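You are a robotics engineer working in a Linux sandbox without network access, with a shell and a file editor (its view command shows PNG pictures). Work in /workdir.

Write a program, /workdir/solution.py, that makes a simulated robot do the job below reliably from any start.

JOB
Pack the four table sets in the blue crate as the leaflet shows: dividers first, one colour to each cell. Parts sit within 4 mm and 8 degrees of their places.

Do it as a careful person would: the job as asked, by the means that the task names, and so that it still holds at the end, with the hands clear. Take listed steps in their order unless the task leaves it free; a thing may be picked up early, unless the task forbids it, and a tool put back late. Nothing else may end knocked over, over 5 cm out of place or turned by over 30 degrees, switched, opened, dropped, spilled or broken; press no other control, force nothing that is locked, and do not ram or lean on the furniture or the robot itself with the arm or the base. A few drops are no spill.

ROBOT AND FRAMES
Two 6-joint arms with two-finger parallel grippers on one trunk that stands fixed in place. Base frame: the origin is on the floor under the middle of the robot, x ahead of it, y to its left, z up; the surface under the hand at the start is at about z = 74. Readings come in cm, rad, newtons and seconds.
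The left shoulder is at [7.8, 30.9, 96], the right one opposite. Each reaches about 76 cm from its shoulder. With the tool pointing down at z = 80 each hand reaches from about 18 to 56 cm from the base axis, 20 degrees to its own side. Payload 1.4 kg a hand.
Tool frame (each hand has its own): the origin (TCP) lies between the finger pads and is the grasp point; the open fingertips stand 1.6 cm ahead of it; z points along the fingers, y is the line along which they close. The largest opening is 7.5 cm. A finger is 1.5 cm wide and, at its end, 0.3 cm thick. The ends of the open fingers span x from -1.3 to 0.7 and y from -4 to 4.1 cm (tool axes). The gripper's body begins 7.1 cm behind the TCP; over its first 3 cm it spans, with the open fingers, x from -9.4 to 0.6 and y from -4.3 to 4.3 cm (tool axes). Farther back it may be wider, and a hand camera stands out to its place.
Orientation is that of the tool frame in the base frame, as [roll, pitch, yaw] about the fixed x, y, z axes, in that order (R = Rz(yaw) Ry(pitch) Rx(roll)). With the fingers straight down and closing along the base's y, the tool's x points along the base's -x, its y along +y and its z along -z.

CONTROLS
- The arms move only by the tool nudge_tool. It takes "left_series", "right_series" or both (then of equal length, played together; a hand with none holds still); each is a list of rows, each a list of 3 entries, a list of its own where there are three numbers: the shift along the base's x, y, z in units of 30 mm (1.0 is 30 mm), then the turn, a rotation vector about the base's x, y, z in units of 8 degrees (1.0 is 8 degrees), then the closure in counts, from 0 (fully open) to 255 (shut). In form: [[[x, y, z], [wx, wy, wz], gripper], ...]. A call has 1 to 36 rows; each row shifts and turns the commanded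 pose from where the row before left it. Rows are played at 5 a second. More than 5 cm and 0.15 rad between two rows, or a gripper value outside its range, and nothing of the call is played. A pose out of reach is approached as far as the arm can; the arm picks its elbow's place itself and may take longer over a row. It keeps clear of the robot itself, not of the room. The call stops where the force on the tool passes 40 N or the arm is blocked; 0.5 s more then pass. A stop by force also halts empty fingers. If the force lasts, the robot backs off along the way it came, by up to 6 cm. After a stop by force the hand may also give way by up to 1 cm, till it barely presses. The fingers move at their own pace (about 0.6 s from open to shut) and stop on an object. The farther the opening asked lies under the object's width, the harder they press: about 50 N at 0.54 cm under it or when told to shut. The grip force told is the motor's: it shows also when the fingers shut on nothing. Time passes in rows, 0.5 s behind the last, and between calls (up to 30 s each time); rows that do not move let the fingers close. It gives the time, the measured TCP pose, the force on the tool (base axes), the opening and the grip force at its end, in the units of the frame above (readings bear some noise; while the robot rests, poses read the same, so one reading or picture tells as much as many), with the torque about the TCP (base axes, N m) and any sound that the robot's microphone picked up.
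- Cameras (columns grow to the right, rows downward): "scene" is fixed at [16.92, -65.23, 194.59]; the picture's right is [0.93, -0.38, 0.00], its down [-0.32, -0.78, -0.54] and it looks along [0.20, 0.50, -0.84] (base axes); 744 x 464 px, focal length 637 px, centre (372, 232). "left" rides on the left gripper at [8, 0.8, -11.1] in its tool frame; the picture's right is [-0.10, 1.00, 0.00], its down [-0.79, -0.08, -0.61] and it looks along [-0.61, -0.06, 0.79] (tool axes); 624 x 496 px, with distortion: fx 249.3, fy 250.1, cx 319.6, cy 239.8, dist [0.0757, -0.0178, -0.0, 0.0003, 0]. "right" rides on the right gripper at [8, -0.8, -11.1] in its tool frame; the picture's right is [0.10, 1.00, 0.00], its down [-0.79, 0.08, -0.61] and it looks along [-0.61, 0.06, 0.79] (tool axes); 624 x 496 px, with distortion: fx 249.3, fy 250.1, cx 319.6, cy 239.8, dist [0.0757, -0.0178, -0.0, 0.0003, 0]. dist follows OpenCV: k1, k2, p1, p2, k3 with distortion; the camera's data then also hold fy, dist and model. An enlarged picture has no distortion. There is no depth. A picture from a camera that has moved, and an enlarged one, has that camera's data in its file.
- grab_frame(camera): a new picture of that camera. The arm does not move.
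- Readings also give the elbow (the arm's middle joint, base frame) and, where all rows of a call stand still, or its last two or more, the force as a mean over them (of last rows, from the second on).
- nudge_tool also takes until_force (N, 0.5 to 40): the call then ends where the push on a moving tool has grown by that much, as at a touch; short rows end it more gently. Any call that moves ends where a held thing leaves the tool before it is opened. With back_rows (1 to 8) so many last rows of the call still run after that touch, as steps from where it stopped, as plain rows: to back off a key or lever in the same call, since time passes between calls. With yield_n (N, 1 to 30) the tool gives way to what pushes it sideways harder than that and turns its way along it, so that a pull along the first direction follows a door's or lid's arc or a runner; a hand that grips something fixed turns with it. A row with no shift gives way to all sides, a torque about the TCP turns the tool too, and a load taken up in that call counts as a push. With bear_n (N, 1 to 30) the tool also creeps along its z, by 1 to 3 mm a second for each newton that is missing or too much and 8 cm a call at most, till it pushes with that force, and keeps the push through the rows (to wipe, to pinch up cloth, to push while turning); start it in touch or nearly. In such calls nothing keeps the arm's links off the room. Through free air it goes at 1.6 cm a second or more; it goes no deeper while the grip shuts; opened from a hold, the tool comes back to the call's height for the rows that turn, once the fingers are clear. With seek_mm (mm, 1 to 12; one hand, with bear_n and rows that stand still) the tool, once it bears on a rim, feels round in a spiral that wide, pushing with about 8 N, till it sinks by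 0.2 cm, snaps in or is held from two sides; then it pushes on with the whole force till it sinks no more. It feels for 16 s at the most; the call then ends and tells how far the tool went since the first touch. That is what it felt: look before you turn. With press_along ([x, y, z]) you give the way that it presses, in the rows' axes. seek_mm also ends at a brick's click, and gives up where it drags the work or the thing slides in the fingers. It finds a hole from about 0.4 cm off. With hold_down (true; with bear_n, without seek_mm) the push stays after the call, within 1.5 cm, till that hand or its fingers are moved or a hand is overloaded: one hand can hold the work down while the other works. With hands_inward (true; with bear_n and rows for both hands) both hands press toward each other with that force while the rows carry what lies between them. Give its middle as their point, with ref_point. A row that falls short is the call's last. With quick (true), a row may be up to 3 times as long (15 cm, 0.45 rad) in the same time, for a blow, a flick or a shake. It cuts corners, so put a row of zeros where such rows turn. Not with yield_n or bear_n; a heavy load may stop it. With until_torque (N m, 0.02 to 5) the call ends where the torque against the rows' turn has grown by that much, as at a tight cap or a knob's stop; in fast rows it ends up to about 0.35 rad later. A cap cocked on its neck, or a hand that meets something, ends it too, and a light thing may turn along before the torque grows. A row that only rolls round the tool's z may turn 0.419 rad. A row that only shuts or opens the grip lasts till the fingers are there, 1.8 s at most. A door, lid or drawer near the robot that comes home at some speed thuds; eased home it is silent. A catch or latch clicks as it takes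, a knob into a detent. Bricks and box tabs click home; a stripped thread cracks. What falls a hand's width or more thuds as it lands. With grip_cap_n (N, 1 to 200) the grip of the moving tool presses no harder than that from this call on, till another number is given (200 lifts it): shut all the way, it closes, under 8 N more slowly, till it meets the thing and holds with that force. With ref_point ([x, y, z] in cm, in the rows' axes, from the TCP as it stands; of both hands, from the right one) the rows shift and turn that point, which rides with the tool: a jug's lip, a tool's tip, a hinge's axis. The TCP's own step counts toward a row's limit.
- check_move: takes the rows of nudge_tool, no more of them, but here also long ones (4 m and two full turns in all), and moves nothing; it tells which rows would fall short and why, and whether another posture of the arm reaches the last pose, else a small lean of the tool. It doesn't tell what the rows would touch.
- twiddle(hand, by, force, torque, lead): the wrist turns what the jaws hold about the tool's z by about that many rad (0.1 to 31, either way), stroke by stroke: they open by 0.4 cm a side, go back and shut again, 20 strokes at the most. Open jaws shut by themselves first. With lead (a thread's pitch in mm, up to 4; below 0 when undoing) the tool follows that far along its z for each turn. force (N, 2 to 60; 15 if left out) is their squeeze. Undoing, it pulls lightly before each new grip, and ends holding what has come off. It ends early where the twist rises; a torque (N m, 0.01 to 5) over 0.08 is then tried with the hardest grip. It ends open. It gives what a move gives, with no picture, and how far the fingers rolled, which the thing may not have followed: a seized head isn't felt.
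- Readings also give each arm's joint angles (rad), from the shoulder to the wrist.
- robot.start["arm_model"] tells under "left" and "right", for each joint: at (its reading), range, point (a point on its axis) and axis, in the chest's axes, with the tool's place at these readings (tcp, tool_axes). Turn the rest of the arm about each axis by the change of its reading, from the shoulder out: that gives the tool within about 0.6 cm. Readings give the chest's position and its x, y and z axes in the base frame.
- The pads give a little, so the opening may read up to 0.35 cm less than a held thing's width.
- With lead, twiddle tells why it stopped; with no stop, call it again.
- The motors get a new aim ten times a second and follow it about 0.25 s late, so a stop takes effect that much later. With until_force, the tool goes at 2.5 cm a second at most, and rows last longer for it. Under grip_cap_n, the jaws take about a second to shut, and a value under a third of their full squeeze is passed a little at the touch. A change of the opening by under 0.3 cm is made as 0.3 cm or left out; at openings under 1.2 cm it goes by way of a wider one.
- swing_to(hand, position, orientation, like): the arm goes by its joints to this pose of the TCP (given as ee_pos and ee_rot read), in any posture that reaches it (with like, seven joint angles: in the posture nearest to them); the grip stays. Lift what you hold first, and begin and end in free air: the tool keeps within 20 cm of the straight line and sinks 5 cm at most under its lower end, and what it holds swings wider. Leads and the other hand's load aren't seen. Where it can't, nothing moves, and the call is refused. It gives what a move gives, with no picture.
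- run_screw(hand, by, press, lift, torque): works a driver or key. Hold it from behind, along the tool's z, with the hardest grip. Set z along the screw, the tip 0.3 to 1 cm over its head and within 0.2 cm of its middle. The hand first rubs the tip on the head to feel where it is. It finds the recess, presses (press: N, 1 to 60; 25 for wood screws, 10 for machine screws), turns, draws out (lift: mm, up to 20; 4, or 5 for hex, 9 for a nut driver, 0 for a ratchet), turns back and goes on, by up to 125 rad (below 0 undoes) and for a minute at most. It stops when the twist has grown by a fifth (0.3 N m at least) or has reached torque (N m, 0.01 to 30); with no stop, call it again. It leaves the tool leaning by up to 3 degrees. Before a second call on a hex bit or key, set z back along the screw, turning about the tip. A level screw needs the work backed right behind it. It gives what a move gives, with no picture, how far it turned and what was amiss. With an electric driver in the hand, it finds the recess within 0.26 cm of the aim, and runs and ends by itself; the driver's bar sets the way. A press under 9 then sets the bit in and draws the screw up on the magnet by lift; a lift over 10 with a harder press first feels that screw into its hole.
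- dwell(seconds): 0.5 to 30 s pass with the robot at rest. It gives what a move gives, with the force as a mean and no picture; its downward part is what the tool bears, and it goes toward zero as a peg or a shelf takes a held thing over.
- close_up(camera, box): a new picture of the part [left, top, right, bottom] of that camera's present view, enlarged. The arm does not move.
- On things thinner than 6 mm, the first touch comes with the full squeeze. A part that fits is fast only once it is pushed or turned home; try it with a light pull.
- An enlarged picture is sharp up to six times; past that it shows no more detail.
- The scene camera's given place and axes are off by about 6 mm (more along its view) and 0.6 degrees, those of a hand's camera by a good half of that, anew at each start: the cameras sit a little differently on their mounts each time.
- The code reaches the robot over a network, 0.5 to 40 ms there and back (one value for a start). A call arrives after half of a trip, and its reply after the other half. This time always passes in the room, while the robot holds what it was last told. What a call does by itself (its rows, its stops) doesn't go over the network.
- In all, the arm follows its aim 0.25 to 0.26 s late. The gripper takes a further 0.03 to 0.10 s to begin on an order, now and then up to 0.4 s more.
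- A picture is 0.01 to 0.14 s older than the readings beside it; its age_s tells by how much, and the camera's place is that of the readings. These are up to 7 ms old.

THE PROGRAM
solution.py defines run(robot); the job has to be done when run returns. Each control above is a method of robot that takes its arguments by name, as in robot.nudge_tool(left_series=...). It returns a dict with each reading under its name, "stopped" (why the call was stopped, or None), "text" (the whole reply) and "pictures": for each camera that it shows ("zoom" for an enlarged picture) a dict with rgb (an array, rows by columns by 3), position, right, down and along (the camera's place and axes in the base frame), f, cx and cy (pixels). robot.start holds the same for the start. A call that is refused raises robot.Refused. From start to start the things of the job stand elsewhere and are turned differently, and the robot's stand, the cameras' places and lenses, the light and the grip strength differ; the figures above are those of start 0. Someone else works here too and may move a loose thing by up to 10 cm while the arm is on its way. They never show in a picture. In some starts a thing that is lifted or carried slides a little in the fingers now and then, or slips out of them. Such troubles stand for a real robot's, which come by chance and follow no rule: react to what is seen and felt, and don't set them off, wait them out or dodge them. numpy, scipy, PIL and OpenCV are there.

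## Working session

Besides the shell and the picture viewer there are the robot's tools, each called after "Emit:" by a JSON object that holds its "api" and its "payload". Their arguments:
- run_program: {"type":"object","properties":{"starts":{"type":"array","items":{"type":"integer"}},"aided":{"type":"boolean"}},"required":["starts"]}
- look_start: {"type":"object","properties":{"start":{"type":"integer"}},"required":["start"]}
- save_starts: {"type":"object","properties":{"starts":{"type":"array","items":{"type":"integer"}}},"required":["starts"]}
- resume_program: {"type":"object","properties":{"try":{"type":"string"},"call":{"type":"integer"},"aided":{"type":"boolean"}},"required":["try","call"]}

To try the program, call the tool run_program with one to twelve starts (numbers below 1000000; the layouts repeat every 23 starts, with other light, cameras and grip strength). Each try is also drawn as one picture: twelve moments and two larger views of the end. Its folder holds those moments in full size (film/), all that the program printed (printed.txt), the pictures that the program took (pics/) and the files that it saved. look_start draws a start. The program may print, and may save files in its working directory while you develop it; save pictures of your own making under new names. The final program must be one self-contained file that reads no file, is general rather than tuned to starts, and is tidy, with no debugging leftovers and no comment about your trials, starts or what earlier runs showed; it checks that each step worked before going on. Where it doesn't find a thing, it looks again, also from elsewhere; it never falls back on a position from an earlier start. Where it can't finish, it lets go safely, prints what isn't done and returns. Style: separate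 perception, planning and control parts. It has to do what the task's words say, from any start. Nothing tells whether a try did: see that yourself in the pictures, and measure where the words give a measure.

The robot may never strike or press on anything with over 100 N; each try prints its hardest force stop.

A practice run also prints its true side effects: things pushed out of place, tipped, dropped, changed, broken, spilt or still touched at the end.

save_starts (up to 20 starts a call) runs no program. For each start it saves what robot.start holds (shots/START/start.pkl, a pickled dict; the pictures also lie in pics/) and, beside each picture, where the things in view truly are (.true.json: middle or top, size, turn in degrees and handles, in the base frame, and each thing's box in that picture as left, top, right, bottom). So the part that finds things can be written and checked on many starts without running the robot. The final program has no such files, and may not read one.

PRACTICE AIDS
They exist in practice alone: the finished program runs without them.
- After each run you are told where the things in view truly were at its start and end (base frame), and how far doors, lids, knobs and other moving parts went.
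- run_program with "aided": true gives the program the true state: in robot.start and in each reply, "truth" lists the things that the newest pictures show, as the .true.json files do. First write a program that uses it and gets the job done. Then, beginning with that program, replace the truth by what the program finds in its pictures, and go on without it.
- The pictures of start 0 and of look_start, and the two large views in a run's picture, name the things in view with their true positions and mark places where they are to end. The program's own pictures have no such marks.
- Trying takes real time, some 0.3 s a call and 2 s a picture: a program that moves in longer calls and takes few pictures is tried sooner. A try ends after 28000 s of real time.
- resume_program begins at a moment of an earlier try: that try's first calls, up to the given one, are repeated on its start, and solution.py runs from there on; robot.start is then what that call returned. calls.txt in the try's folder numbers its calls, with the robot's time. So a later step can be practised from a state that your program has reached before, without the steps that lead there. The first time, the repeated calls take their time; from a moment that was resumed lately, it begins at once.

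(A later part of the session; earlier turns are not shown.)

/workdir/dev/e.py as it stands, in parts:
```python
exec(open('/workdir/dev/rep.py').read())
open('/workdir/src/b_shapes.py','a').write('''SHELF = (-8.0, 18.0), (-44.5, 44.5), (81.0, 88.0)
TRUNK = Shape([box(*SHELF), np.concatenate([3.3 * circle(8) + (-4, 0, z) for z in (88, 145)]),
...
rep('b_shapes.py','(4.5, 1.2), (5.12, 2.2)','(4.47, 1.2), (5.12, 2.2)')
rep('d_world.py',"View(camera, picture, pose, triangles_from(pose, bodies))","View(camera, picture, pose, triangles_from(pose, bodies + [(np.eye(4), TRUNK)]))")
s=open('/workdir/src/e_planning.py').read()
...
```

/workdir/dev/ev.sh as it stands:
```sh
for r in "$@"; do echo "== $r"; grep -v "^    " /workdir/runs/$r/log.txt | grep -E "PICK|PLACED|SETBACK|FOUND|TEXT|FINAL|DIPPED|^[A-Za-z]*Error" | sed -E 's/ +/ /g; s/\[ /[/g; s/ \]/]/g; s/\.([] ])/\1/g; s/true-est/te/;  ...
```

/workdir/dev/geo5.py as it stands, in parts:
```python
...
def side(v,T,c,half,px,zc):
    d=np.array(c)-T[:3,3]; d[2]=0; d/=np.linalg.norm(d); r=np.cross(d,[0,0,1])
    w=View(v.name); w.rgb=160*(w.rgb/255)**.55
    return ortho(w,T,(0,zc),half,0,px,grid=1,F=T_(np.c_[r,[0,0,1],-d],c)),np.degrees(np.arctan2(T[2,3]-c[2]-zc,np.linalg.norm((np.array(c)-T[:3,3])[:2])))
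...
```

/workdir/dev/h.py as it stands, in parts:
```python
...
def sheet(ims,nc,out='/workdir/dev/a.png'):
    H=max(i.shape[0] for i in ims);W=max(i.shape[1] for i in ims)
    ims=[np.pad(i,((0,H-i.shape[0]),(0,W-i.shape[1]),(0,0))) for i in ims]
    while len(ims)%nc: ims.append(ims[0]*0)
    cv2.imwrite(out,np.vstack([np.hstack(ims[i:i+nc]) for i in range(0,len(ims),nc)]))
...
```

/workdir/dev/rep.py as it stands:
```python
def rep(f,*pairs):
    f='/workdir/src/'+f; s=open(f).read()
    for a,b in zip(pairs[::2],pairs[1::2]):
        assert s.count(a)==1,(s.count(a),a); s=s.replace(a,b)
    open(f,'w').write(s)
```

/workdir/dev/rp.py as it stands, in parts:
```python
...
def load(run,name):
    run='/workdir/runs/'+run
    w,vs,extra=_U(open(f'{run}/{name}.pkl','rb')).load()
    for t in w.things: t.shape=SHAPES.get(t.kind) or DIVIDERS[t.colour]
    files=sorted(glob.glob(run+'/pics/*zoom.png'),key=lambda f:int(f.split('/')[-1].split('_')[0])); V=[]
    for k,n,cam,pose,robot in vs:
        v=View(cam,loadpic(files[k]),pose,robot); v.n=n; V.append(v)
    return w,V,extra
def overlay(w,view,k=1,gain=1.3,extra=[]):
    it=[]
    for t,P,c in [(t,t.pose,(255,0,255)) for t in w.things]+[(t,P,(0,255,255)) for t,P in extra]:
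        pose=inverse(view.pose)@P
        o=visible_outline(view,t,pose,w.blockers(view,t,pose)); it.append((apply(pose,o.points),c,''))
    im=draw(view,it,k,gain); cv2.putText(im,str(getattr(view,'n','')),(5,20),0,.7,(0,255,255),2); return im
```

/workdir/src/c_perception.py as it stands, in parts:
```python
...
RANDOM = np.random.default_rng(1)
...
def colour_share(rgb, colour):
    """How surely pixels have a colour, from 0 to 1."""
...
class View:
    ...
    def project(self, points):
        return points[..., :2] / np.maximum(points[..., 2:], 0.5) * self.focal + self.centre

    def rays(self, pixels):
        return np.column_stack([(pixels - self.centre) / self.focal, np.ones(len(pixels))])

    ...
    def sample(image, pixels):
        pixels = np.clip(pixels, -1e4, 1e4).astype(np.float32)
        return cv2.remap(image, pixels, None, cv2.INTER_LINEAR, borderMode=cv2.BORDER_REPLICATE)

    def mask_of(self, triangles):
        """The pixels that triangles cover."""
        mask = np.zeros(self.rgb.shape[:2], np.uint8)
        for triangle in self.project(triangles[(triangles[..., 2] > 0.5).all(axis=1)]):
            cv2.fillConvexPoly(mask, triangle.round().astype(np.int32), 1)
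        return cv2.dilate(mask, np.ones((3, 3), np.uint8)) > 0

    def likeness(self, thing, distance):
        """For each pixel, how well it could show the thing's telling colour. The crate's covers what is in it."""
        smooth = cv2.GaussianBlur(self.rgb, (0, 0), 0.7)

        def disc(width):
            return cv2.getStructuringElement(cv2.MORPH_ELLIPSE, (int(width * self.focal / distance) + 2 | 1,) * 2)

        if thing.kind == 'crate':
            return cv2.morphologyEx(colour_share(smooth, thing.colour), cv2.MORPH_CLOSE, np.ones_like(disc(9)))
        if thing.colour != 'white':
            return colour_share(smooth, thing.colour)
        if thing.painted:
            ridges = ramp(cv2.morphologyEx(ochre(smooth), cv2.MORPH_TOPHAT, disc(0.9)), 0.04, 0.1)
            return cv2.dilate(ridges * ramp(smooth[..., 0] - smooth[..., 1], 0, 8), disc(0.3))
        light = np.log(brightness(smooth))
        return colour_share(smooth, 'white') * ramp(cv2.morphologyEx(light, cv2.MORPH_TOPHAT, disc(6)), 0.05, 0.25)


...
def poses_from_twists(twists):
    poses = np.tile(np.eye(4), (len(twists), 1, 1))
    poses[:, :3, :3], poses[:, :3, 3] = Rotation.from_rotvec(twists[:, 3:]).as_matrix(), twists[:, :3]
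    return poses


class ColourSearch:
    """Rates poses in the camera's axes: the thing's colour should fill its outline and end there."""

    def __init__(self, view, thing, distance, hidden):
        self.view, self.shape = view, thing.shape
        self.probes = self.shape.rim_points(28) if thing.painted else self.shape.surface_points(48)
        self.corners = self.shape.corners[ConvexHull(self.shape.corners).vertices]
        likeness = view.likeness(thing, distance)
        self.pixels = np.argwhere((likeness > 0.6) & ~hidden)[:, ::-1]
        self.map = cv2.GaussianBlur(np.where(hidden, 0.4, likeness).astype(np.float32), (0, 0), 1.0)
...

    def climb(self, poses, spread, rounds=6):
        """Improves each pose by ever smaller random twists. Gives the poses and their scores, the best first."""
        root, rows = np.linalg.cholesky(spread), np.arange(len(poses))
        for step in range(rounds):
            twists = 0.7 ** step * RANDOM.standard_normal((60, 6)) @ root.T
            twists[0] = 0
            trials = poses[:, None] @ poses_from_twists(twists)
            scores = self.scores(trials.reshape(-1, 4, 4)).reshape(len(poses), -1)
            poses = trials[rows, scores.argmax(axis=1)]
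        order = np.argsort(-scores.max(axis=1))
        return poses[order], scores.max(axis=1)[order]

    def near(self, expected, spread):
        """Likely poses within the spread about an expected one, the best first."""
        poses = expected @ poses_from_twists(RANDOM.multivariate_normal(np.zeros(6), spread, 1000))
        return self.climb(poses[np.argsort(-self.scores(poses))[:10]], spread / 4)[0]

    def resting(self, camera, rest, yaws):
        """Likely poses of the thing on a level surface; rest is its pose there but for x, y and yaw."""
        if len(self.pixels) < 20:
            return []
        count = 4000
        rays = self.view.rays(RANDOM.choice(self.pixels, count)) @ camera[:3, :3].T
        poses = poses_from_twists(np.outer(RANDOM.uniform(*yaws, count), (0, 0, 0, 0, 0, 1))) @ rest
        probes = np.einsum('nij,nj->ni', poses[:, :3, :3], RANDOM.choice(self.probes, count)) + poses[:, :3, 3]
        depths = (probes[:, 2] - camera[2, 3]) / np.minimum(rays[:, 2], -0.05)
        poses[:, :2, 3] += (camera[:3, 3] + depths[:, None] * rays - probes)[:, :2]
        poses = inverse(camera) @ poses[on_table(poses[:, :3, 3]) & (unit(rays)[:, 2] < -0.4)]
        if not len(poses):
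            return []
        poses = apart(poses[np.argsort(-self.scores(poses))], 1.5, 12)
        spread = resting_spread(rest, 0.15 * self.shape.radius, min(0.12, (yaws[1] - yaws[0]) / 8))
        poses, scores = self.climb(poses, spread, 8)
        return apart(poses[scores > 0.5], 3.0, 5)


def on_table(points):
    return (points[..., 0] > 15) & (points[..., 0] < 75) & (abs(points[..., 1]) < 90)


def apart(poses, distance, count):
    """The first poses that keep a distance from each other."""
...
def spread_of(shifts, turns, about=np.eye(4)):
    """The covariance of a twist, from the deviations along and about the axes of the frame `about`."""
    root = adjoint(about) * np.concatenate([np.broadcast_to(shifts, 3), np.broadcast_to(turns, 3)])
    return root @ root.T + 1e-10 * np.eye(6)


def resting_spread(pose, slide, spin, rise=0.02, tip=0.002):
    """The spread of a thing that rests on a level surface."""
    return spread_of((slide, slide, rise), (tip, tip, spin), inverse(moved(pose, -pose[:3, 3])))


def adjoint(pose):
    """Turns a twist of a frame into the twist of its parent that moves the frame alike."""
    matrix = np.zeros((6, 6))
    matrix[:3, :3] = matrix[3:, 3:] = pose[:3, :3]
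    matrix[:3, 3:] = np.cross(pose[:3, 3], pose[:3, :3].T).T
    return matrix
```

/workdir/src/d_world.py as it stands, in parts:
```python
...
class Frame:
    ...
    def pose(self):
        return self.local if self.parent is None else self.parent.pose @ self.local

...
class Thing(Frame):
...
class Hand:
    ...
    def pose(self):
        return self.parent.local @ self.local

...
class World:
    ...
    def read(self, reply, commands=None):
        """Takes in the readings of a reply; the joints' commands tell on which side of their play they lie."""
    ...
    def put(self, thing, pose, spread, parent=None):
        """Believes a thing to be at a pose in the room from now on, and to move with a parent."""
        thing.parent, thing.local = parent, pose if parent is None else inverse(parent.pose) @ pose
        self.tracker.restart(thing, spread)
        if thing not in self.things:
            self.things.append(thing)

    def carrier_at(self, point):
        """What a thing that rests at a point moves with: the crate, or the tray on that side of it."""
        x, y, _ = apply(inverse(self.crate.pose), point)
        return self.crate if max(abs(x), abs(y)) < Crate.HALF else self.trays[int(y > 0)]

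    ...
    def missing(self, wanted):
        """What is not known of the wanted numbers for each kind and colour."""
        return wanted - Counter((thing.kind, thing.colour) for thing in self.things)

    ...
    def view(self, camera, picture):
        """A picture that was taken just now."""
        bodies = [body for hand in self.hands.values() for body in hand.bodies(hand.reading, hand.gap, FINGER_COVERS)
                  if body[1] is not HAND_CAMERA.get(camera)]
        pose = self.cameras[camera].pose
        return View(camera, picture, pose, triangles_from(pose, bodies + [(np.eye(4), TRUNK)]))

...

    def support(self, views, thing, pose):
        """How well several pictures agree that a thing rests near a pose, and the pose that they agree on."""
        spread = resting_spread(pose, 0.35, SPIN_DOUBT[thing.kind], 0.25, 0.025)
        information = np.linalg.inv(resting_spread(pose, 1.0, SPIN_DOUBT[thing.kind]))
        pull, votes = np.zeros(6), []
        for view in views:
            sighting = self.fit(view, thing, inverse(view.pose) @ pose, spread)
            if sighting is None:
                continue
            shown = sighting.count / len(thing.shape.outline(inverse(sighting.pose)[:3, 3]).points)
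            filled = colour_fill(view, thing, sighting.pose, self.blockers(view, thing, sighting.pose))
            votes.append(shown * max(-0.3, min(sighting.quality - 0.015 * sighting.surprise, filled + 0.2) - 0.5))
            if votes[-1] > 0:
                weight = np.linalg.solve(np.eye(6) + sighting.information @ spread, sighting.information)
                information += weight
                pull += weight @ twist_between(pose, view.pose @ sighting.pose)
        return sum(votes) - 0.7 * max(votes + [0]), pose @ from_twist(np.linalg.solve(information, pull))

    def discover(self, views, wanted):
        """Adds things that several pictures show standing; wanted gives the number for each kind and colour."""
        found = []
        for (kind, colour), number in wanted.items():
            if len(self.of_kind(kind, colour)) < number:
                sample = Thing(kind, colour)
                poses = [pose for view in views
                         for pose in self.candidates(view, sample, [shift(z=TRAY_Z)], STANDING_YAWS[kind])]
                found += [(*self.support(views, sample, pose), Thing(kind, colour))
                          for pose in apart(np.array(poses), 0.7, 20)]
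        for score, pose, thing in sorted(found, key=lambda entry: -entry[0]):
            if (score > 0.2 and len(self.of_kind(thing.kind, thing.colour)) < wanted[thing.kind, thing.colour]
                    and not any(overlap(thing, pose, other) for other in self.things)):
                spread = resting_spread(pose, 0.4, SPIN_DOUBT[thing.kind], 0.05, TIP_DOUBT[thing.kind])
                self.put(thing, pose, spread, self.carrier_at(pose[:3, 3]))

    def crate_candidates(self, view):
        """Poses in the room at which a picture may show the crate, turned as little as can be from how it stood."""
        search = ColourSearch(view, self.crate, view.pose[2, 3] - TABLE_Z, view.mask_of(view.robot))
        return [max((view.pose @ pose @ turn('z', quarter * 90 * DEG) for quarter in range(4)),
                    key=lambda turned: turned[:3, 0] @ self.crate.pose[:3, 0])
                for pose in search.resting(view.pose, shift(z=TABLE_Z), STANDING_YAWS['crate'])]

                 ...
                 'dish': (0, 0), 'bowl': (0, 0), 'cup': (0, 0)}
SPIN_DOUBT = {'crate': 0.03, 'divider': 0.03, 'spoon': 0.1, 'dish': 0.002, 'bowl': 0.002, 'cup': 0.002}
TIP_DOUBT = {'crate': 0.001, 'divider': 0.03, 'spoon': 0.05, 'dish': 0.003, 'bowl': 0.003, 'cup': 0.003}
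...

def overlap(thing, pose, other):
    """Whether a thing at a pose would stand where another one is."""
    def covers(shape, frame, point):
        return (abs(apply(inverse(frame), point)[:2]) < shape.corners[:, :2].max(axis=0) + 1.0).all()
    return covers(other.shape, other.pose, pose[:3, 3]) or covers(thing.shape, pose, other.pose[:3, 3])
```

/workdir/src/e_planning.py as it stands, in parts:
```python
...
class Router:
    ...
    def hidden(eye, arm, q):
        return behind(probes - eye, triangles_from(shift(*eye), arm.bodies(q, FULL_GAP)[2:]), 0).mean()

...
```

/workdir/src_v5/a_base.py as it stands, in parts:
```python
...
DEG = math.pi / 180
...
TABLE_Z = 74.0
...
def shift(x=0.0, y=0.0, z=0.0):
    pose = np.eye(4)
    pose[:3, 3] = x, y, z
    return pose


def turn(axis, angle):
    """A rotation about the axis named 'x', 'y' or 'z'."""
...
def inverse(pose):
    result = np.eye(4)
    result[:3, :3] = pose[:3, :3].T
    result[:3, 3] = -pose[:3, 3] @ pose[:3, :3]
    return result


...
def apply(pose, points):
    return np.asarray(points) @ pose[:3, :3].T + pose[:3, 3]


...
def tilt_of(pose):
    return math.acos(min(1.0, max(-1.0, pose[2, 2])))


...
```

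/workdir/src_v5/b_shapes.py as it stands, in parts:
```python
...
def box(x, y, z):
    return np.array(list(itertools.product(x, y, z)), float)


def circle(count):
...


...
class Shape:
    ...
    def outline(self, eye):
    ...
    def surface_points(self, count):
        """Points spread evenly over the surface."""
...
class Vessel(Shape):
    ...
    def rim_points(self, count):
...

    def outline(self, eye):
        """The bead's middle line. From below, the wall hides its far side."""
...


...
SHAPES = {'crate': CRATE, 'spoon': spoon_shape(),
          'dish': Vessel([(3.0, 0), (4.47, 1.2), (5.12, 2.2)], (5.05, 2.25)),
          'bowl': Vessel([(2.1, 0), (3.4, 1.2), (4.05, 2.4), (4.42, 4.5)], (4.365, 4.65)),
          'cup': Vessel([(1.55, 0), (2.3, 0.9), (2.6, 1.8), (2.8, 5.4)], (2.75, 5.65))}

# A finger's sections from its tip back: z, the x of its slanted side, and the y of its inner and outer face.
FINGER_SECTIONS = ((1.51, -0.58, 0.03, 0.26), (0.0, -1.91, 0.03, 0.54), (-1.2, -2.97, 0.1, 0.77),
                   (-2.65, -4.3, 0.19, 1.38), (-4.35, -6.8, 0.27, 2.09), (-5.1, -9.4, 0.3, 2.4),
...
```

```bash
cd /workdir && grep -l "left the tool" runs/*/log.txt runs/*/printed.txt; for f in $(grep -l "left the tool" runs/*/log.txt); do echo == $f; grep -B4 -A2 "TEXT.*left the tool" $f | sed -E 's/ +/ /g; s/ dq \[[^]]*\]//' | cut -c1-220; done; ls runs | tr '\n' ' '
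```

```text
runs/013_start11/log.txt
runs/016_start7/log.txt
runs/018_start13/log.txt
runs/022_start83/log.txt
runs/013_start11/printed.txt
runs/016_start7/printed.txt
runs/018_start13/printed.txt
runs/022_start83/printed.txt
== runs/013_start11/log.txt
 214 341.0 look l bcr0:1.00(1),34 wbo1:0.98(1),58 !wsp16:0.18(1),17 | d [-0.1 -0.3 -0.1 -0. -0. -0.1] true-est [-0.2 0.3 -0.9] tilt 0/0
 215 342.5 move l by [ 0.17 -0.19 -0.01] miss [-0.1 0.8 -0.1] F [-1 0 2] gap 1.91
 216 344.0 move l by [-0.15 0.09 -0.44] miss [1.4 0.1 0.9] F [-2 1 4] gap 1.91
 217 345.1 grip 0 {} -> 0.51 50.1
 218 348.1 TEXT stopped in row 10 (left hand): the held thing left the tool; the commanded pose is now the measured one ['stopped in row 10 (left hand): the held thing left the tool; the commanded pose is now the measure
 219 349.3 grip 1.9 {} -> 1.91 0.0
 219 349.3 PICK wbo7 left cost 0.0 [50.59 -4.74 74.4 ] z [ 0.16 -0.11 -0.98] x [-0.86 -0.51 -0.08]
== runs/016_start7/log.txt
 43 87.5 move l [ 0.11 0.38 -0.01] miss [-0.8 -0.1 -0.1] F [-6 4 2] 2.74
 44 88.8 move l [0.09 0.13 0.03] miss [-0.1 -0.1 -0.1] F [-2 0 1] 2.74
 45 91.2 move l [-0.14 0.09 -0.61] miss [ 0.4 -0.1 0.9] F [-5 3 2] 2.74
 46 93.5 grip 0 {'force': 3} -> 0.56 36.5
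 47 97.6 TEXT stopped in row 17 (left hand): the held thing left the tool; the commanded pose is now the measured one ['stopped in row 17 (left hand): the held thing left the tool; the commanded pose is now the measured 
 47 97.6 Traceback (most recent call last):
 File "solution.py", line 1968, in run
== runs/018_start13/log.txt
 225 386.3 look True l:49/53,62/76 | d [ 0.1 -0.3 0. -0. -0. -0. ] true-est [-0.7 0.2 1. ] tilt 0/0 
 226 387.8 move l [ 0.42 -0.28 0.27] miss [-0.7 0.1 -0.2] F [-1 0 2] 1.9
 227 389.3 move l [-0.16 -0.14 -0.46] miss [0. 0.5 0.1] F [-1 0 2] 1.9
 228 390.6 grip 0 -> 0.42 50.2
 229 394.1 TEXT stopped in row 13 (left hand): the held thing left the tool; the commanded pose is now the measured one ['stopped in row 13 (left hand): the held thing left the tool; the commanded pose is now the measure
 229 394.1 SETBACK the left arm was stopped: stopped in row 13 (left hand): the held thing left the tool; the commanded pose is now the measured one
 232 399.3 move l [ 0.03 -0.07 6.49] miss [ 1.2 -0.1 4.1] F [-1 0 -4] 0.0
--
 339 585.2 move l [-0.15 0.17 -0.6 ] miss [ 0.9 -1.1 1.1] F [0 0 3] 1.9
 340 586.6 grip 0 -> 0.5 49.7
 341 589.7 move l [-0. 0.41 6.07] miss [-1.2 1.6 -4. ] F [-1 1 -5] 0.5
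 341 589.7 PUT gbow8 [-6.47 -6.47 0.9 ] cost 0.0 elbow 2.27
 342 592.9 TEXT stopped in row 10 (left hand): the held thing left the tool; the commanded pose is now the measured one ['stopped in row 10 (left hand): the held thing left the tool; the commanded pose is now the measure
 342 592.9 SETBACK the left arm was stopped: stopped in row 10 (left hand): the held thing left the tool; the commanded pose is now the measured one
 345 598.1 move l [0.01 0.04 6.51] miss [ 0.3 1. -0.2] F [ 0 0 -4] 0.0
== runs/022_start83/log.txt
 734 1067.7 PUT wspo10 [-11.05 11.05 0.4 ] cost 1.9 elbow 1.01
 735 1074.7 TEXT stopped in row 29 (right hand): the arm was blocked (hand on something outside); the commanded pose is now the measured one ['stops so far: 1', 'stopped in row 29 (right hand): the arm was blocked (hand 
 735 1074.7 SETBACK the right arm was stopped: stopped in row 29 (right hand): the arm was blocked (hand on something outside); the commanded pose is now the measured one
 736 1076.2 PUT wspo10 [-11.05 11.05 0.4 ] cost 1.9 elbow 1.01
 738 1079.5 TEXT stopped in row 11 (right hand): the held thing left the tool; the commanded pose is now the measured one ['stops so far: 1', 'stopped in row 11 (right hand): the held thing left the tool; the commanded p
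 738 1079.5 SETBACK the right arm was stopped: stopped in row 11 (right hand): the held thing left the tool; the commanded pose is now the measured one
 741 1084.7 move r [ 0.06 -0.12 6.59] miss [ 0.5 -0.2 -6.6] F [ 0 -1 1] 0.0
002_start1 004_start11 005_start11 006_start11 007_start11 008_start3 008_start6 009_start11 009_start3 010_start11 010_start3 011_start3 012_start12 013_start11 013_start12 013_start3 014_start3 015_start1 015_start3 016_start12 016_start7 017_start12 017_start7 018_start13 018_start2 019_start2 019_start4 020_start16 020_start3 021_start50 021_start54 022_start56 022_start66 022_start73 022_start83 023_start106 023_start47 023_start62 023_start96 
```

```bash
cd /workdir && python3 - <<'E'
exec(open('/workdir/dev/rep.py').read())
rep('c_perception.py','''    def likeness(self, thing, distance):''','''    def nearness_of(self, triangles):
        """For each pixel, one over the depth of the highest triangle there."""
        triangles = triangles[(triangles[..., 2] > 0.5).all(axis=1)]
        triangles = triangles[np.argsort(triangles.mean(axis=1) @ self.pose[2, :3])]
        numbers = np.zeros(self.rgb.shape[:2], np.int32)
        for number, triangle in enumerate(self.project(triangles), 1):
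            cv2.fillConvexPoly(numbers, triangle.round().astype(np.int32), number)
        planes = np.vstack([0 * Z, np.linalg.pinv(triangles).sum(axis=2)])[numbers.ravel()]
        return (planes * self.rays(np.argwhere(numbers >= 0)[:, ::-1])).sum(axis=1).reshape(numbers.shape)

    def likeness(self, thing, distance):''',
'''class ColourSearch:
    """Rates''','''def climb(rate, poses, spread, rounds=6, tries=60):
    """Improves the rating of each pose by ever smaller random twists. Gives the poses and ratings, the best first."""
    root, rows = np.linalg.cholesky(spread), np.arange(len(poses))
    for step in range(rounds):
        twists = 0.7 ** step * RANDOM.standard_normal((tries, 6)) @ root.T
        twists[0] = 0
        trials = poses[:, None] @ poses_from_twists(twists)
        scores = rate(trials.reshape(-1, 4, 4)).reshape(len(poses), -1)
        poses = trials[rows, scores.argmax(axis=1)]
    order = np.argsort(-scores.max(axis=1))
    return poses[order], scores.max(axis=1)[order]


class ColourSearch:
    """Rates''','''    def climb(self, poses, spread, rounds=6):
        """Improves each pose by ever smaller random twists. Gives the poses and their scores, the best first."""
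        root, rows = np.linalg.cholesky(spread), np.arange(len(poses))
        for step in range(rounds):
            twists = 0.7 ** step * RANDOM.standard_normal((60, 6)) @ root.T
            twists[0] = 0
            trials = poses[:, None] @ poses_from_twists(twists)
            scores = self.scores(trials.reshape(-1, 4, 4)).reshape(len(poses), -1)
            poses = trials[rows, scores.argmax(axis=1)]
        order = np.argsort(-scores.max(axis=1))
        return poses[order], scores.max(axis=1)[order]

''','','''self.climb(poses[np''','''climb(self.scores, poses[np''','''self.climb(poses, spread, 8)''','''climb(self.scores, poses, spread, 8)''',
'''def on_table(points):''','''class Traces:
    """The colour and the edges in a picture that could be a thing's, and that no known thing accounts for."""

    def __init__(self, view, thing, known, centre):
        self.view, self.from_room = view, inverse(view.pose).astype(np.float32)
        distance = np.linalg.norm(view.pose[:3, 3] - centre)
        scale = view.focal / distance
        brush = np.ones((int(0.4 * scale) + 1 | 1,) * 2, np.uint8)
        share, likeness = colour_share(cv2.GaussianBlur(view.rgb, (0, 0), 0.7), thing.colour), view.likeness(thing, distance)
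        bodies = {other: apply(self.from_room @ other.pose, other.shape.triangles) for other in known}
        nearness = view.nearness_of(np.concatenate([view.robot, *bodies.values()])).astype(np.float32)
        alike = view.mask_of(np.concatenate([view.robot] + [bodies[other] for other in known if other.colour == thing.colour]))
        colour = cv2.GaussianBlur(0.6 * (share - 1) + ~alike * (0.2 * share if thing.painted else likeness), (0, 0), 0.1 * scale)

        fresh = (~view.mask_of(view.robot)).astype(np.uint8)
        for other in known:
            points = apply(self.from_room @ other.pose, other.shape.outline(apply(inverse(other.pose), view.pose[:3, 3])).points)
            shown = points[:, 2] * view.sample(nearness, view.project(points)[None])[0] < 1 + 2 / distance
            for pixel in view.project(points[shown]).round().astype(int).tolist():
                cv2.circle(fresh, pixel, round(0.25 * scale), 0, -1)
        light = cv2.GaussianBlur(np.log(view.rgb + 25), (0, 0), max(0.8, 0.06 * scale))
        # Squared as a complex number, a gradient tells an edge's direction whichever side is the brighter.
        edges = ((np.gradient(light, axis=1) + 1j * np.gradient(light, axis=0)) ** 2).mean(axis=2)
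        edges *= cv2.erode(fresh, brush) * cv2.dilate(likeness, brush) / (abs(edges) + 0.04 ** 2)
        edges = cv2.GaussianBlur(np.dstack([edges.real, edges.imag]), (0, 0), 0.2 * scale)
        self.maps = np.dstack([nearness, colour, edges]).astype(np.float32)
        self.maps[[0, -1]] = self.maps[:, [0, -1]] = 0

    def at(self, points):
        """For rows of points in the room: their pixels, and the colour and edges there unless they are hidden."""
        seen = points @ self.from_room[:3, :3].T + self.from_room[:3, 3]
        pixels = self.view.project(seen)
        maps = self.view.sample(self.maps, pixels)
        return pixels, maps[..., 1:] * ((seen[..., 2:] - 0.7) * maps[..., :1] < 1)


class LooseSearch:
    """Rates poses in the room of a thing that may lie anyhow, by its traces in several pictures."""

    def __init__(self, views, thing, known, centre):
        self.traces = [Traces(view, thing, known, centre) for view in views]
        self.shape, self.centre, self.brim = thing.shape, centre, len(BRIMS[thing.kind])
        self.points = np.vstack([BRIMS[thing.kind], thing.shape.surface_points(24)])

    def scores(self, poses):
        points = (self.points @ poses[:, :3, :3].transpose(0, 2, 1) + poses[:, None, :3, 3]).astype(np.float32)
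        total = np.minimum(points[..., 2].min(axis=1) - TABLE_Z, 0)
        for traces in self.traces:
            pixels, signs = traces.at(points)
            brim, (_, real, imaginary) = pixels[:, :self.brim], np.moveaxis(signs[:, :self.brim], 2, 0)
            x, y = np.moveaxis(np.roll(brim, 1, axis=1) - np.roll(brim, -1, axis=1), 2, 0)
            along = ((y * y - x * x) * real - 2 * x * y * imaginary) / (x * x + y * y + 1)
            total += 2 * np.maximum(along, 0).mean(axis=1) + signs[:, self.brim:, 0].mean(axis=1)
        return total / len(self.traces)

    def seeds(self):
        """Points in the room at which the most pictures show edges."""
        points = RANDOM.uniform((-22, -22, 0), (22, 22, 9), (800, 500, 3)) + (*self.centre[:2], TABLE_Z)
        strength = sum(np.log(np.linalg.norm(traces.at(points)[1][..., 1:], axis=2) + 0.1) for traces in self.traces)
        return points.reshape(-1, 3)[np.argsort(-strength.ravel())[:1000]]

    def candidates(self, attitudes):
        """Likely poses, the best first. Half of the tries start from given attitudes, turned about the vertical."""
        seeds, starts, count = self.seeds(), [], 8000
        for batch in range(6):
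            poses = poses_from_twists(np.pad(Rotation.random(count, RANDOM).as_rotvec(), ((0, 0), (3, 0))))
            if batch % 2:
                poses = spun(RANDOM.uniform(-math.pi, math.pi, count)) @ RANDOM.choice(attitudes, count)
            anchors = np.einsum('nij,nj->ni', poses[:, :3, :3], RANDOM.choice(self.points[:self.brim], count))
            poses[:, :3, 3] = RANDOM.choice(seeds, count) - anchors
            starts.extend(poses[np.argsort(-self.scores(poses))[:25]])
        sizes = np.ptp(self.shape.corners, axis=0)
        spread = spread_of(0.2 + 0.04 * sizes, 1.6 / np.sqrt(sizes @ sizes - sizes ** 2), shift(*self.shape.middle))
        poses, _ = climb(self.scores, np.array(starts), spread, 5, 40)
        poses, scores = climb(self.scores, apart(poses, 0.7, 30), spread / 2, 8)
        return apart(poses[scores > 0.1], 1.0, 8)


def spun(yaws):
    return poses_from_twists(np.outer(yaws, (0, 0, 0, 0, 0, 1)))


def on_table(points):''','''poses_from_twists(np.outer(RANDOM.uniform(*yaws, count), (0, 0, 0, 0, 0, 1))) @ rest''','''spun(RANDOM.uniform(*yaws, count)) @ rest''')
rep('b_shapes.py','''
# A finger's sections''','''

def loop(corners, count):
    """Evenly spaced points round a polygon."""
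    corners = np.vstack([corners, corners[:1]])
    lengths = np.cumsum(np.linalg.norm(np.diff(corners, axis=0, prepend=corners[:1]), axis=1))
    return np.transpose([np.interp(np.arange(count) / count * lengths[-1], lengths, axis) for axis in corners.T])


# The line round each part that shows as an edge from nearly every side.
SPOON_SIDE = np.array([(0, 0.55, 0), (0, 0.55, 7.0), (0, 0.8, 8.0), (0, 1.65, 9.0), (0, 1.9, 10.2), (0, 1.65, 11.4),
                       (0, 0.65, 12.5)])
BRIMS = {'spoon': loop(np.vstack([SPOON_SIDE, SPOON_SIDE[::-1] * (1, -1, 1)]), 36),
         'divider': loop(box((-12.7, 12.7), (0,), (0, 4.2))[[0, 1, 3, 2]], 44),
         **{kind: SHAPES[kind].rim_points(28) for kind in ('dish', 'bowl', 'cup')}}

# A finger's sections''')
E
sed -n 28,100p src/a_base.py | grep -A4 "def apply"; ls runs/018_start13/d*.pkl runs/019_start2/d*.pkl runs/022_start73/d*.pkl runs/022_start83/d*.pkl runs/023_start106/d*.pkl | sed 's/runs.//; s/.pkl//' | tr '\n' ' '; grep -h FOUND runs/018_start13/log.txt runs/019_start2/log.txt runs/022_start[78]3/log.txt | sed -E 's/(FOUND [0-9]+).*MISSING/\1/' | awk '{k=$0; sub(/^ *[0-9]+ +[0-9.]+/,"",k); if(k!=p)print; p=k}' | cut -c1-150
```

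```text
def apply(pose, points):
    return np.asarray(points) @ pose[:3, :3].T + pose[:3, 3]


def moved(pose, vector):
018_start13/d036 018_start13/d044 018_start13/d240 018_start13/d353 018_start13/d361 018_start13/d368 018_start13/d375 018_start13/d383 018_start13/d391 019_start2/d036 019_start2/d044 019_start2/d632 019_start2/d639 019_start2/d647 019_start2/d655 019_start2/d719 019_start2/d726 019_start2/d733 019_start2/d741 019_start2/d748 019_start2/d785 019_start2/d793 019_start2/d801 019_start2/d809 019_start2/d816 019_start2/d856 019_start2/d864 019_start2/d872 019_start2/d880 019_start2/d887 022_start73/d037 022_start73/d044 022_start83/d045 022_start83/d751 022_start83/d767 022_start83/d775 022_start83/d782 022_start83/d791 022_start83/d799 022_start83/d807 023_start106/d043 023_start106/d051 023_start106/d059 023_start106/d066 023_start106/d193 023_start106/d201 023_start106/d208 023_start106/d224 023_start106/d231 023_start106/d295 023_start106/d302 023_start106/d309 023_start106/d316 023_start106/d324 023_start106/d358 023_start106/d365 023_start106/d373 023_start106/d381 023_start106/d441 023_start106/d448 023_start106/d455 023_start106/d463 023_start106/d471 023_start106/d496 023_start106/d503 023_start106/d510 023_start106/d518 023_start106/d526   36   69.3 FOUND 18 {('spoon', 'green'): 1}
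  44  100.7 FOUND 19 {}
 353  615.8 FOUND 18 {('bowl', 'green'): 1}
  36   69.8 FOUND 17 {('spoon', 'green'): 1, ('spoon', 'white'): 1}
  44  101.3 FOUND 19 {}
 632  966.2 FOUND 18 {('spoon', 'green'): 1}
 719 1123.7 FOUND 17 {('spoon', 'green'): 1, ('spoon', 'white'): 1}
  37   75.8 FOUND 18 {('divider', 'red'): 1}
  44  101.2 FOUND 19 {}
 767 1151.8 FOUND 18 {('spoon', 'green'): 1}
```

```bash
cd /workdir && python3 - <<'E'
exec(open('/workdir/dev/rep.py').read())
rep('c_perception.py','''        sizes = np.ptp(self.shape.corners, axis=0)
        spread = spread_of(0.2 + 0.04 * sizes, 1.6 / np.sqrt(sizes @ sizes - sizes ** 2), shift(*self.shape.middle))
        poses, _ = climb(self.scores, np.array(starts), spread, 5, 40)
        poses, scores = climb(self.scores, apart(poses, 0.7, 30), spread / 2, 8)
''','''        poses, _ = climb(self.scores, np.array(starts), loose_spread(self.shape, 0.5), 5, 40)
        poses, scores = climb(self.scores, apart(poses, 0.7, 30), loose_spread(self.shape, 0.35), 8)
''','''def adjoint(pose):''','''def loose_spread(shape, size):
    """The spread of a thing whose every point may be off by some size."""
    sides = np.ptp(shape.corners, axis=0)
    turns = 3 * size / np.sqrt(sides @ sides - sides ** 2) * (1, 1, not isinstance(shape, Vessel))
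    return spread_of(size, turns, shift(*shape.middle))


def adjoint(pose):''')
rep('d_world.py','''    def support(self, views, thing, pose):
        """How well several pictures agree that a thing rests near a pose, and the pose that they agree on."""
        spread = resting_spread(pose, 0.35, SPIN_DOUBT[thing.kind], 0.25, 0.025)
        information = np.linalg.inv(resting_spread(pose, 1.0, SPIN_DOUBT[thing.kind]))
        pull, votes = np.zeros(6), []
''','''    def support(self, views, thing, pose, freedom, spread):
        """How well several pictures agree that a thing is near a pose, and the pose that they agree on.

        That one may differ from the given pose by freedom, and what each picture shows by spread."""
        information, pull, votes = np.linalg.inv(freedom), np.zeros(6), []
''','''                found += [(*self.support(views, sample, pose), Thing(kind, colour))
                          for pose in apart(np.array(poses), 0.7, 20)]
''','''                for pose in apart(np.array(poses), 0.7, 20):
                    freedom = resting_spread(pose, 1.0, SPIN_DOUBT[kind])
                    spread = resting_spread(pose, 0.35, SPIN_DOUBT[kind], 0.25, 0.025)
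                    found.append((*self.support(views, sample, pose, freedom, spread), Thing(kind, colour)))
''','''    def crate_candidates(self, view):''','''    def settle(self, views, thing, pose):
        """The support for a thing that lies anyhow near a pose, and its exact pose."""
        support = 0
        for size in (0.3, 0.15, 0.15):
            spread = loose_spread(thing.shape, size)
            support, pose = self.support(views, thing, pose, 9 * spread, spread)
        return support, pose

    def discover_loose(self, views, kind, colour, centre):
        """Adds a thing that several pictures show lying anyhow near a point."""
        thing = Thing(kind, colour)
        poses = LooseSearch(views, thing, self.things, centre).candidates(ATTITUDES[kind])
        found = [self.settle(views, thing, pose @ reversal) for pose in poses for reversal in REVERSALS[kind]]
        for support, pose in sorted(found, key=lambda entry: -entry[0]):
            if support > 0.2 and not any(mistakable(thing, pose, other) for other in self.things):
                self.put(thing, pose, loose_spread(thing.shape, 0.25), self.carrier_at(pose[:3, 3]))
                return

    def crate_candidates(self, view):''','''SPIN_DOUBT = {''','''# How a part that has fallen tends to lie, and the turns after which it looks nearly the same.
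ATTITUDES = {'divider': [turn('x', 90 * DEG)], 'spoon': [turn('y', 86 * DEG), turn('y', -90 * DEG)],
             **{kind: [turn('x', angle * DEG) for angle in (0, 15, side, 180)]
                for kind, side in (('dish', 30), ('bowl', 50), ('cup', 86))}}
REVERSALS = {'divider': [np.eye(4), shift(z=4.2) @ turn('x', math.pi)], 'spoon': [np.eye(4), turn('z', math.pi)],
             **dict.fromkeys(('dish', 'bowl', 'cup'), [np.eye(4)])}
SPIN_DOUBT = {''','''def overlap(thing, pose, other):''','''def mistakable(thing, pose, other):
    """Whether a thing at a pose would have much of its brim where another part has its own."""
    if other.kind not in BRIMS:
        return False
    distances, _ = KDTree(apply(other.pose, BRIMS[other.kind])).query(apply(pose, BRIMS[thing.kind]))
    return np.median(distances) < 0.9


def overlap(thing, pose, other):''')
E
cat > dev/t25.py <<'E'
# loose search on saved discover dumps: run:dump ...
exec(open('/workdir/dev/rp.py').read())
ims=[]
for a in sys.argv[1:]:
    run,n=a.split(':')[:2]; w,V,ex=load(run,n)
    sc=[v for v in V if v.camera=='scene'][-1]; r=sc.pose[:3,:3]@sc.rays(sc.size[None]/2)[0]; centre=sc.pose[:3,3]+r*(77-sc.pose[2,3])/r[2]
    for kind,colour in w.missing(ex[0]):
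        t0=time.time(); thing=Thing(kind,colour); S=LooseSearch(V,thing,w.things,centre); t1=time.time()
        poses=S.candidates(ATTITUDES[kind]); t2=time.time()
        found=[(*w.settle(V,thing,p@rv),S.scores((p@rv)[None])[0]) for p in poses for rv in REVERSALS[kind]]
        found.sort(key=lambda e:-e[0])
        print(a,thing,centre.round(0),'t %.1f %.1f %.1f'%(t1-t0,t2-t1,time.time()-t2))
        for s,p,c in found[:4]: print('   sup %.2f score %.2f/%.2f'%(s,c,S.scores(p[None])[0]),apply(p,thing.shape.middle).round(1),'tilt %.0f x-up %.2f'%(tilt_of(p)/DEG,p[2,0]),any(mistakable(thing,p,o) for o in w.things))
        if found:
            p=found[0][1]
            for v in V:
                im=overlay(w,v,2,extra=[(thing,p)]); u=v.project(apply(inverse(v.pose)@p,thing.shape.middle))*2
                ims.append(cv2.getRectSubPix(im,(320,260),tuple(map(float,np.clip(u,0,1200)))))
if ims: sheet(ims,4,'/tmp/t.jpg')
E
python3 dev/t25.py 018_start13:d353 022_start83:d767 023_start106:d295 019_start2:d632 019_start2:d719
```

```text
018_start13:d353 green bowl [39. 13. 77.] t 0.4 1.6 1.0
   sup 0.58 score 0.76/0.76 [37.2  4.8 77.3] tilt 48 x-up -0.06 False
   sup -0.24 score 0.82/0.80 [36.6  3.2 78.8] tilt 134 x-up 0.45 False
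   sup -0.53 score 0.69/0.69 [37.9  2.1 78. ] tilt 155 x-up 0.28 False
   sup -0.53 score 0.71/0.64 [37.1  3.  80. ] tilt 155 x-up 0.11 False
022_start83:d767 green spoon [ 40. -33.  77.] t 0.3 1.8 0.0
023_start106:d295 white dish [56.  4. 77.] t 0.3 1.5 1.0
   sup 1.24 score 1.23/1.22 [57.7  3.3 78.6] tilt 150 x-up 0.34 False
   sup 1.00 score 1.23/1.22 [58.7  2.9 76.7] tilt 30 x-up -0.24 False
   sup 0.77 score 1.10/1.23 [58.7  3.  76.9] tilt 30 x-up -0.19 False
   sup -0.86 score 1.03/1.03 [58.4  2.7 77.4] tilt 157 x-up -0.35 False
019_start2:d632 green spoon [43. -4. 77.] t 0.3 1.8 5.7
   sup 1.27 score 1.58/1.56 [41.6 -8.8 75. ] tilt 87 x-up 0.99 False
   sup 1.27 score 1.32/1.49 [41.7 -8.9 74.3] tilt 88 x-up -0.99 False
   sup 1.24 score 1.44/1.48 [41.7 -8.9 74.2] tilt 88 x-up -0.99 False
   sup 1.17 score 1.42/1.55 [41.6 -8.9 75.1] tilt 88 x-up 0.99 False
019_start2:d719 green spoon [40. -5. 77.] t 0.3 1.8 5.8
   sup 1.25 score 1.73/1.64 [41.8 -8.9 75. ] tilt 88 x-up 1.00 False
   sup 1.22 score 1.41/1.63 [41.7 -9.  75.2] tilt 88 x-up 1.00 False
   sup 1.21 score 1.57/1.55 [41.8 -8.9 74.2] tilt 89 x-up -1.00 False
   sup 1.21 score 1.61/1.55 [41.8 -8.9 74.2] tilt 89 x-up -1.00 False
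019_start2:d719 white spoon [40. -5. 77.] t 0.7 1.7 13.1
   sup 1.21 score 2.23/2.22 [ 42.7 -12.4  75.4] tilt 90 x-up 0.96 False
   sup 1.20 score 1.93/2.21 [ 42.6 -12.4  75.4] tilt 90 x-up 0.96 False
   sup 1.16 score 2.25/2.20 [ 42.7 -12.1  74.5] tilt 90 x-up -0.93 False
   sup 1.13 score 1.94/2.22 [ 42.6 -12.2  74.6] tilt 90 x-up -0.97 False
```

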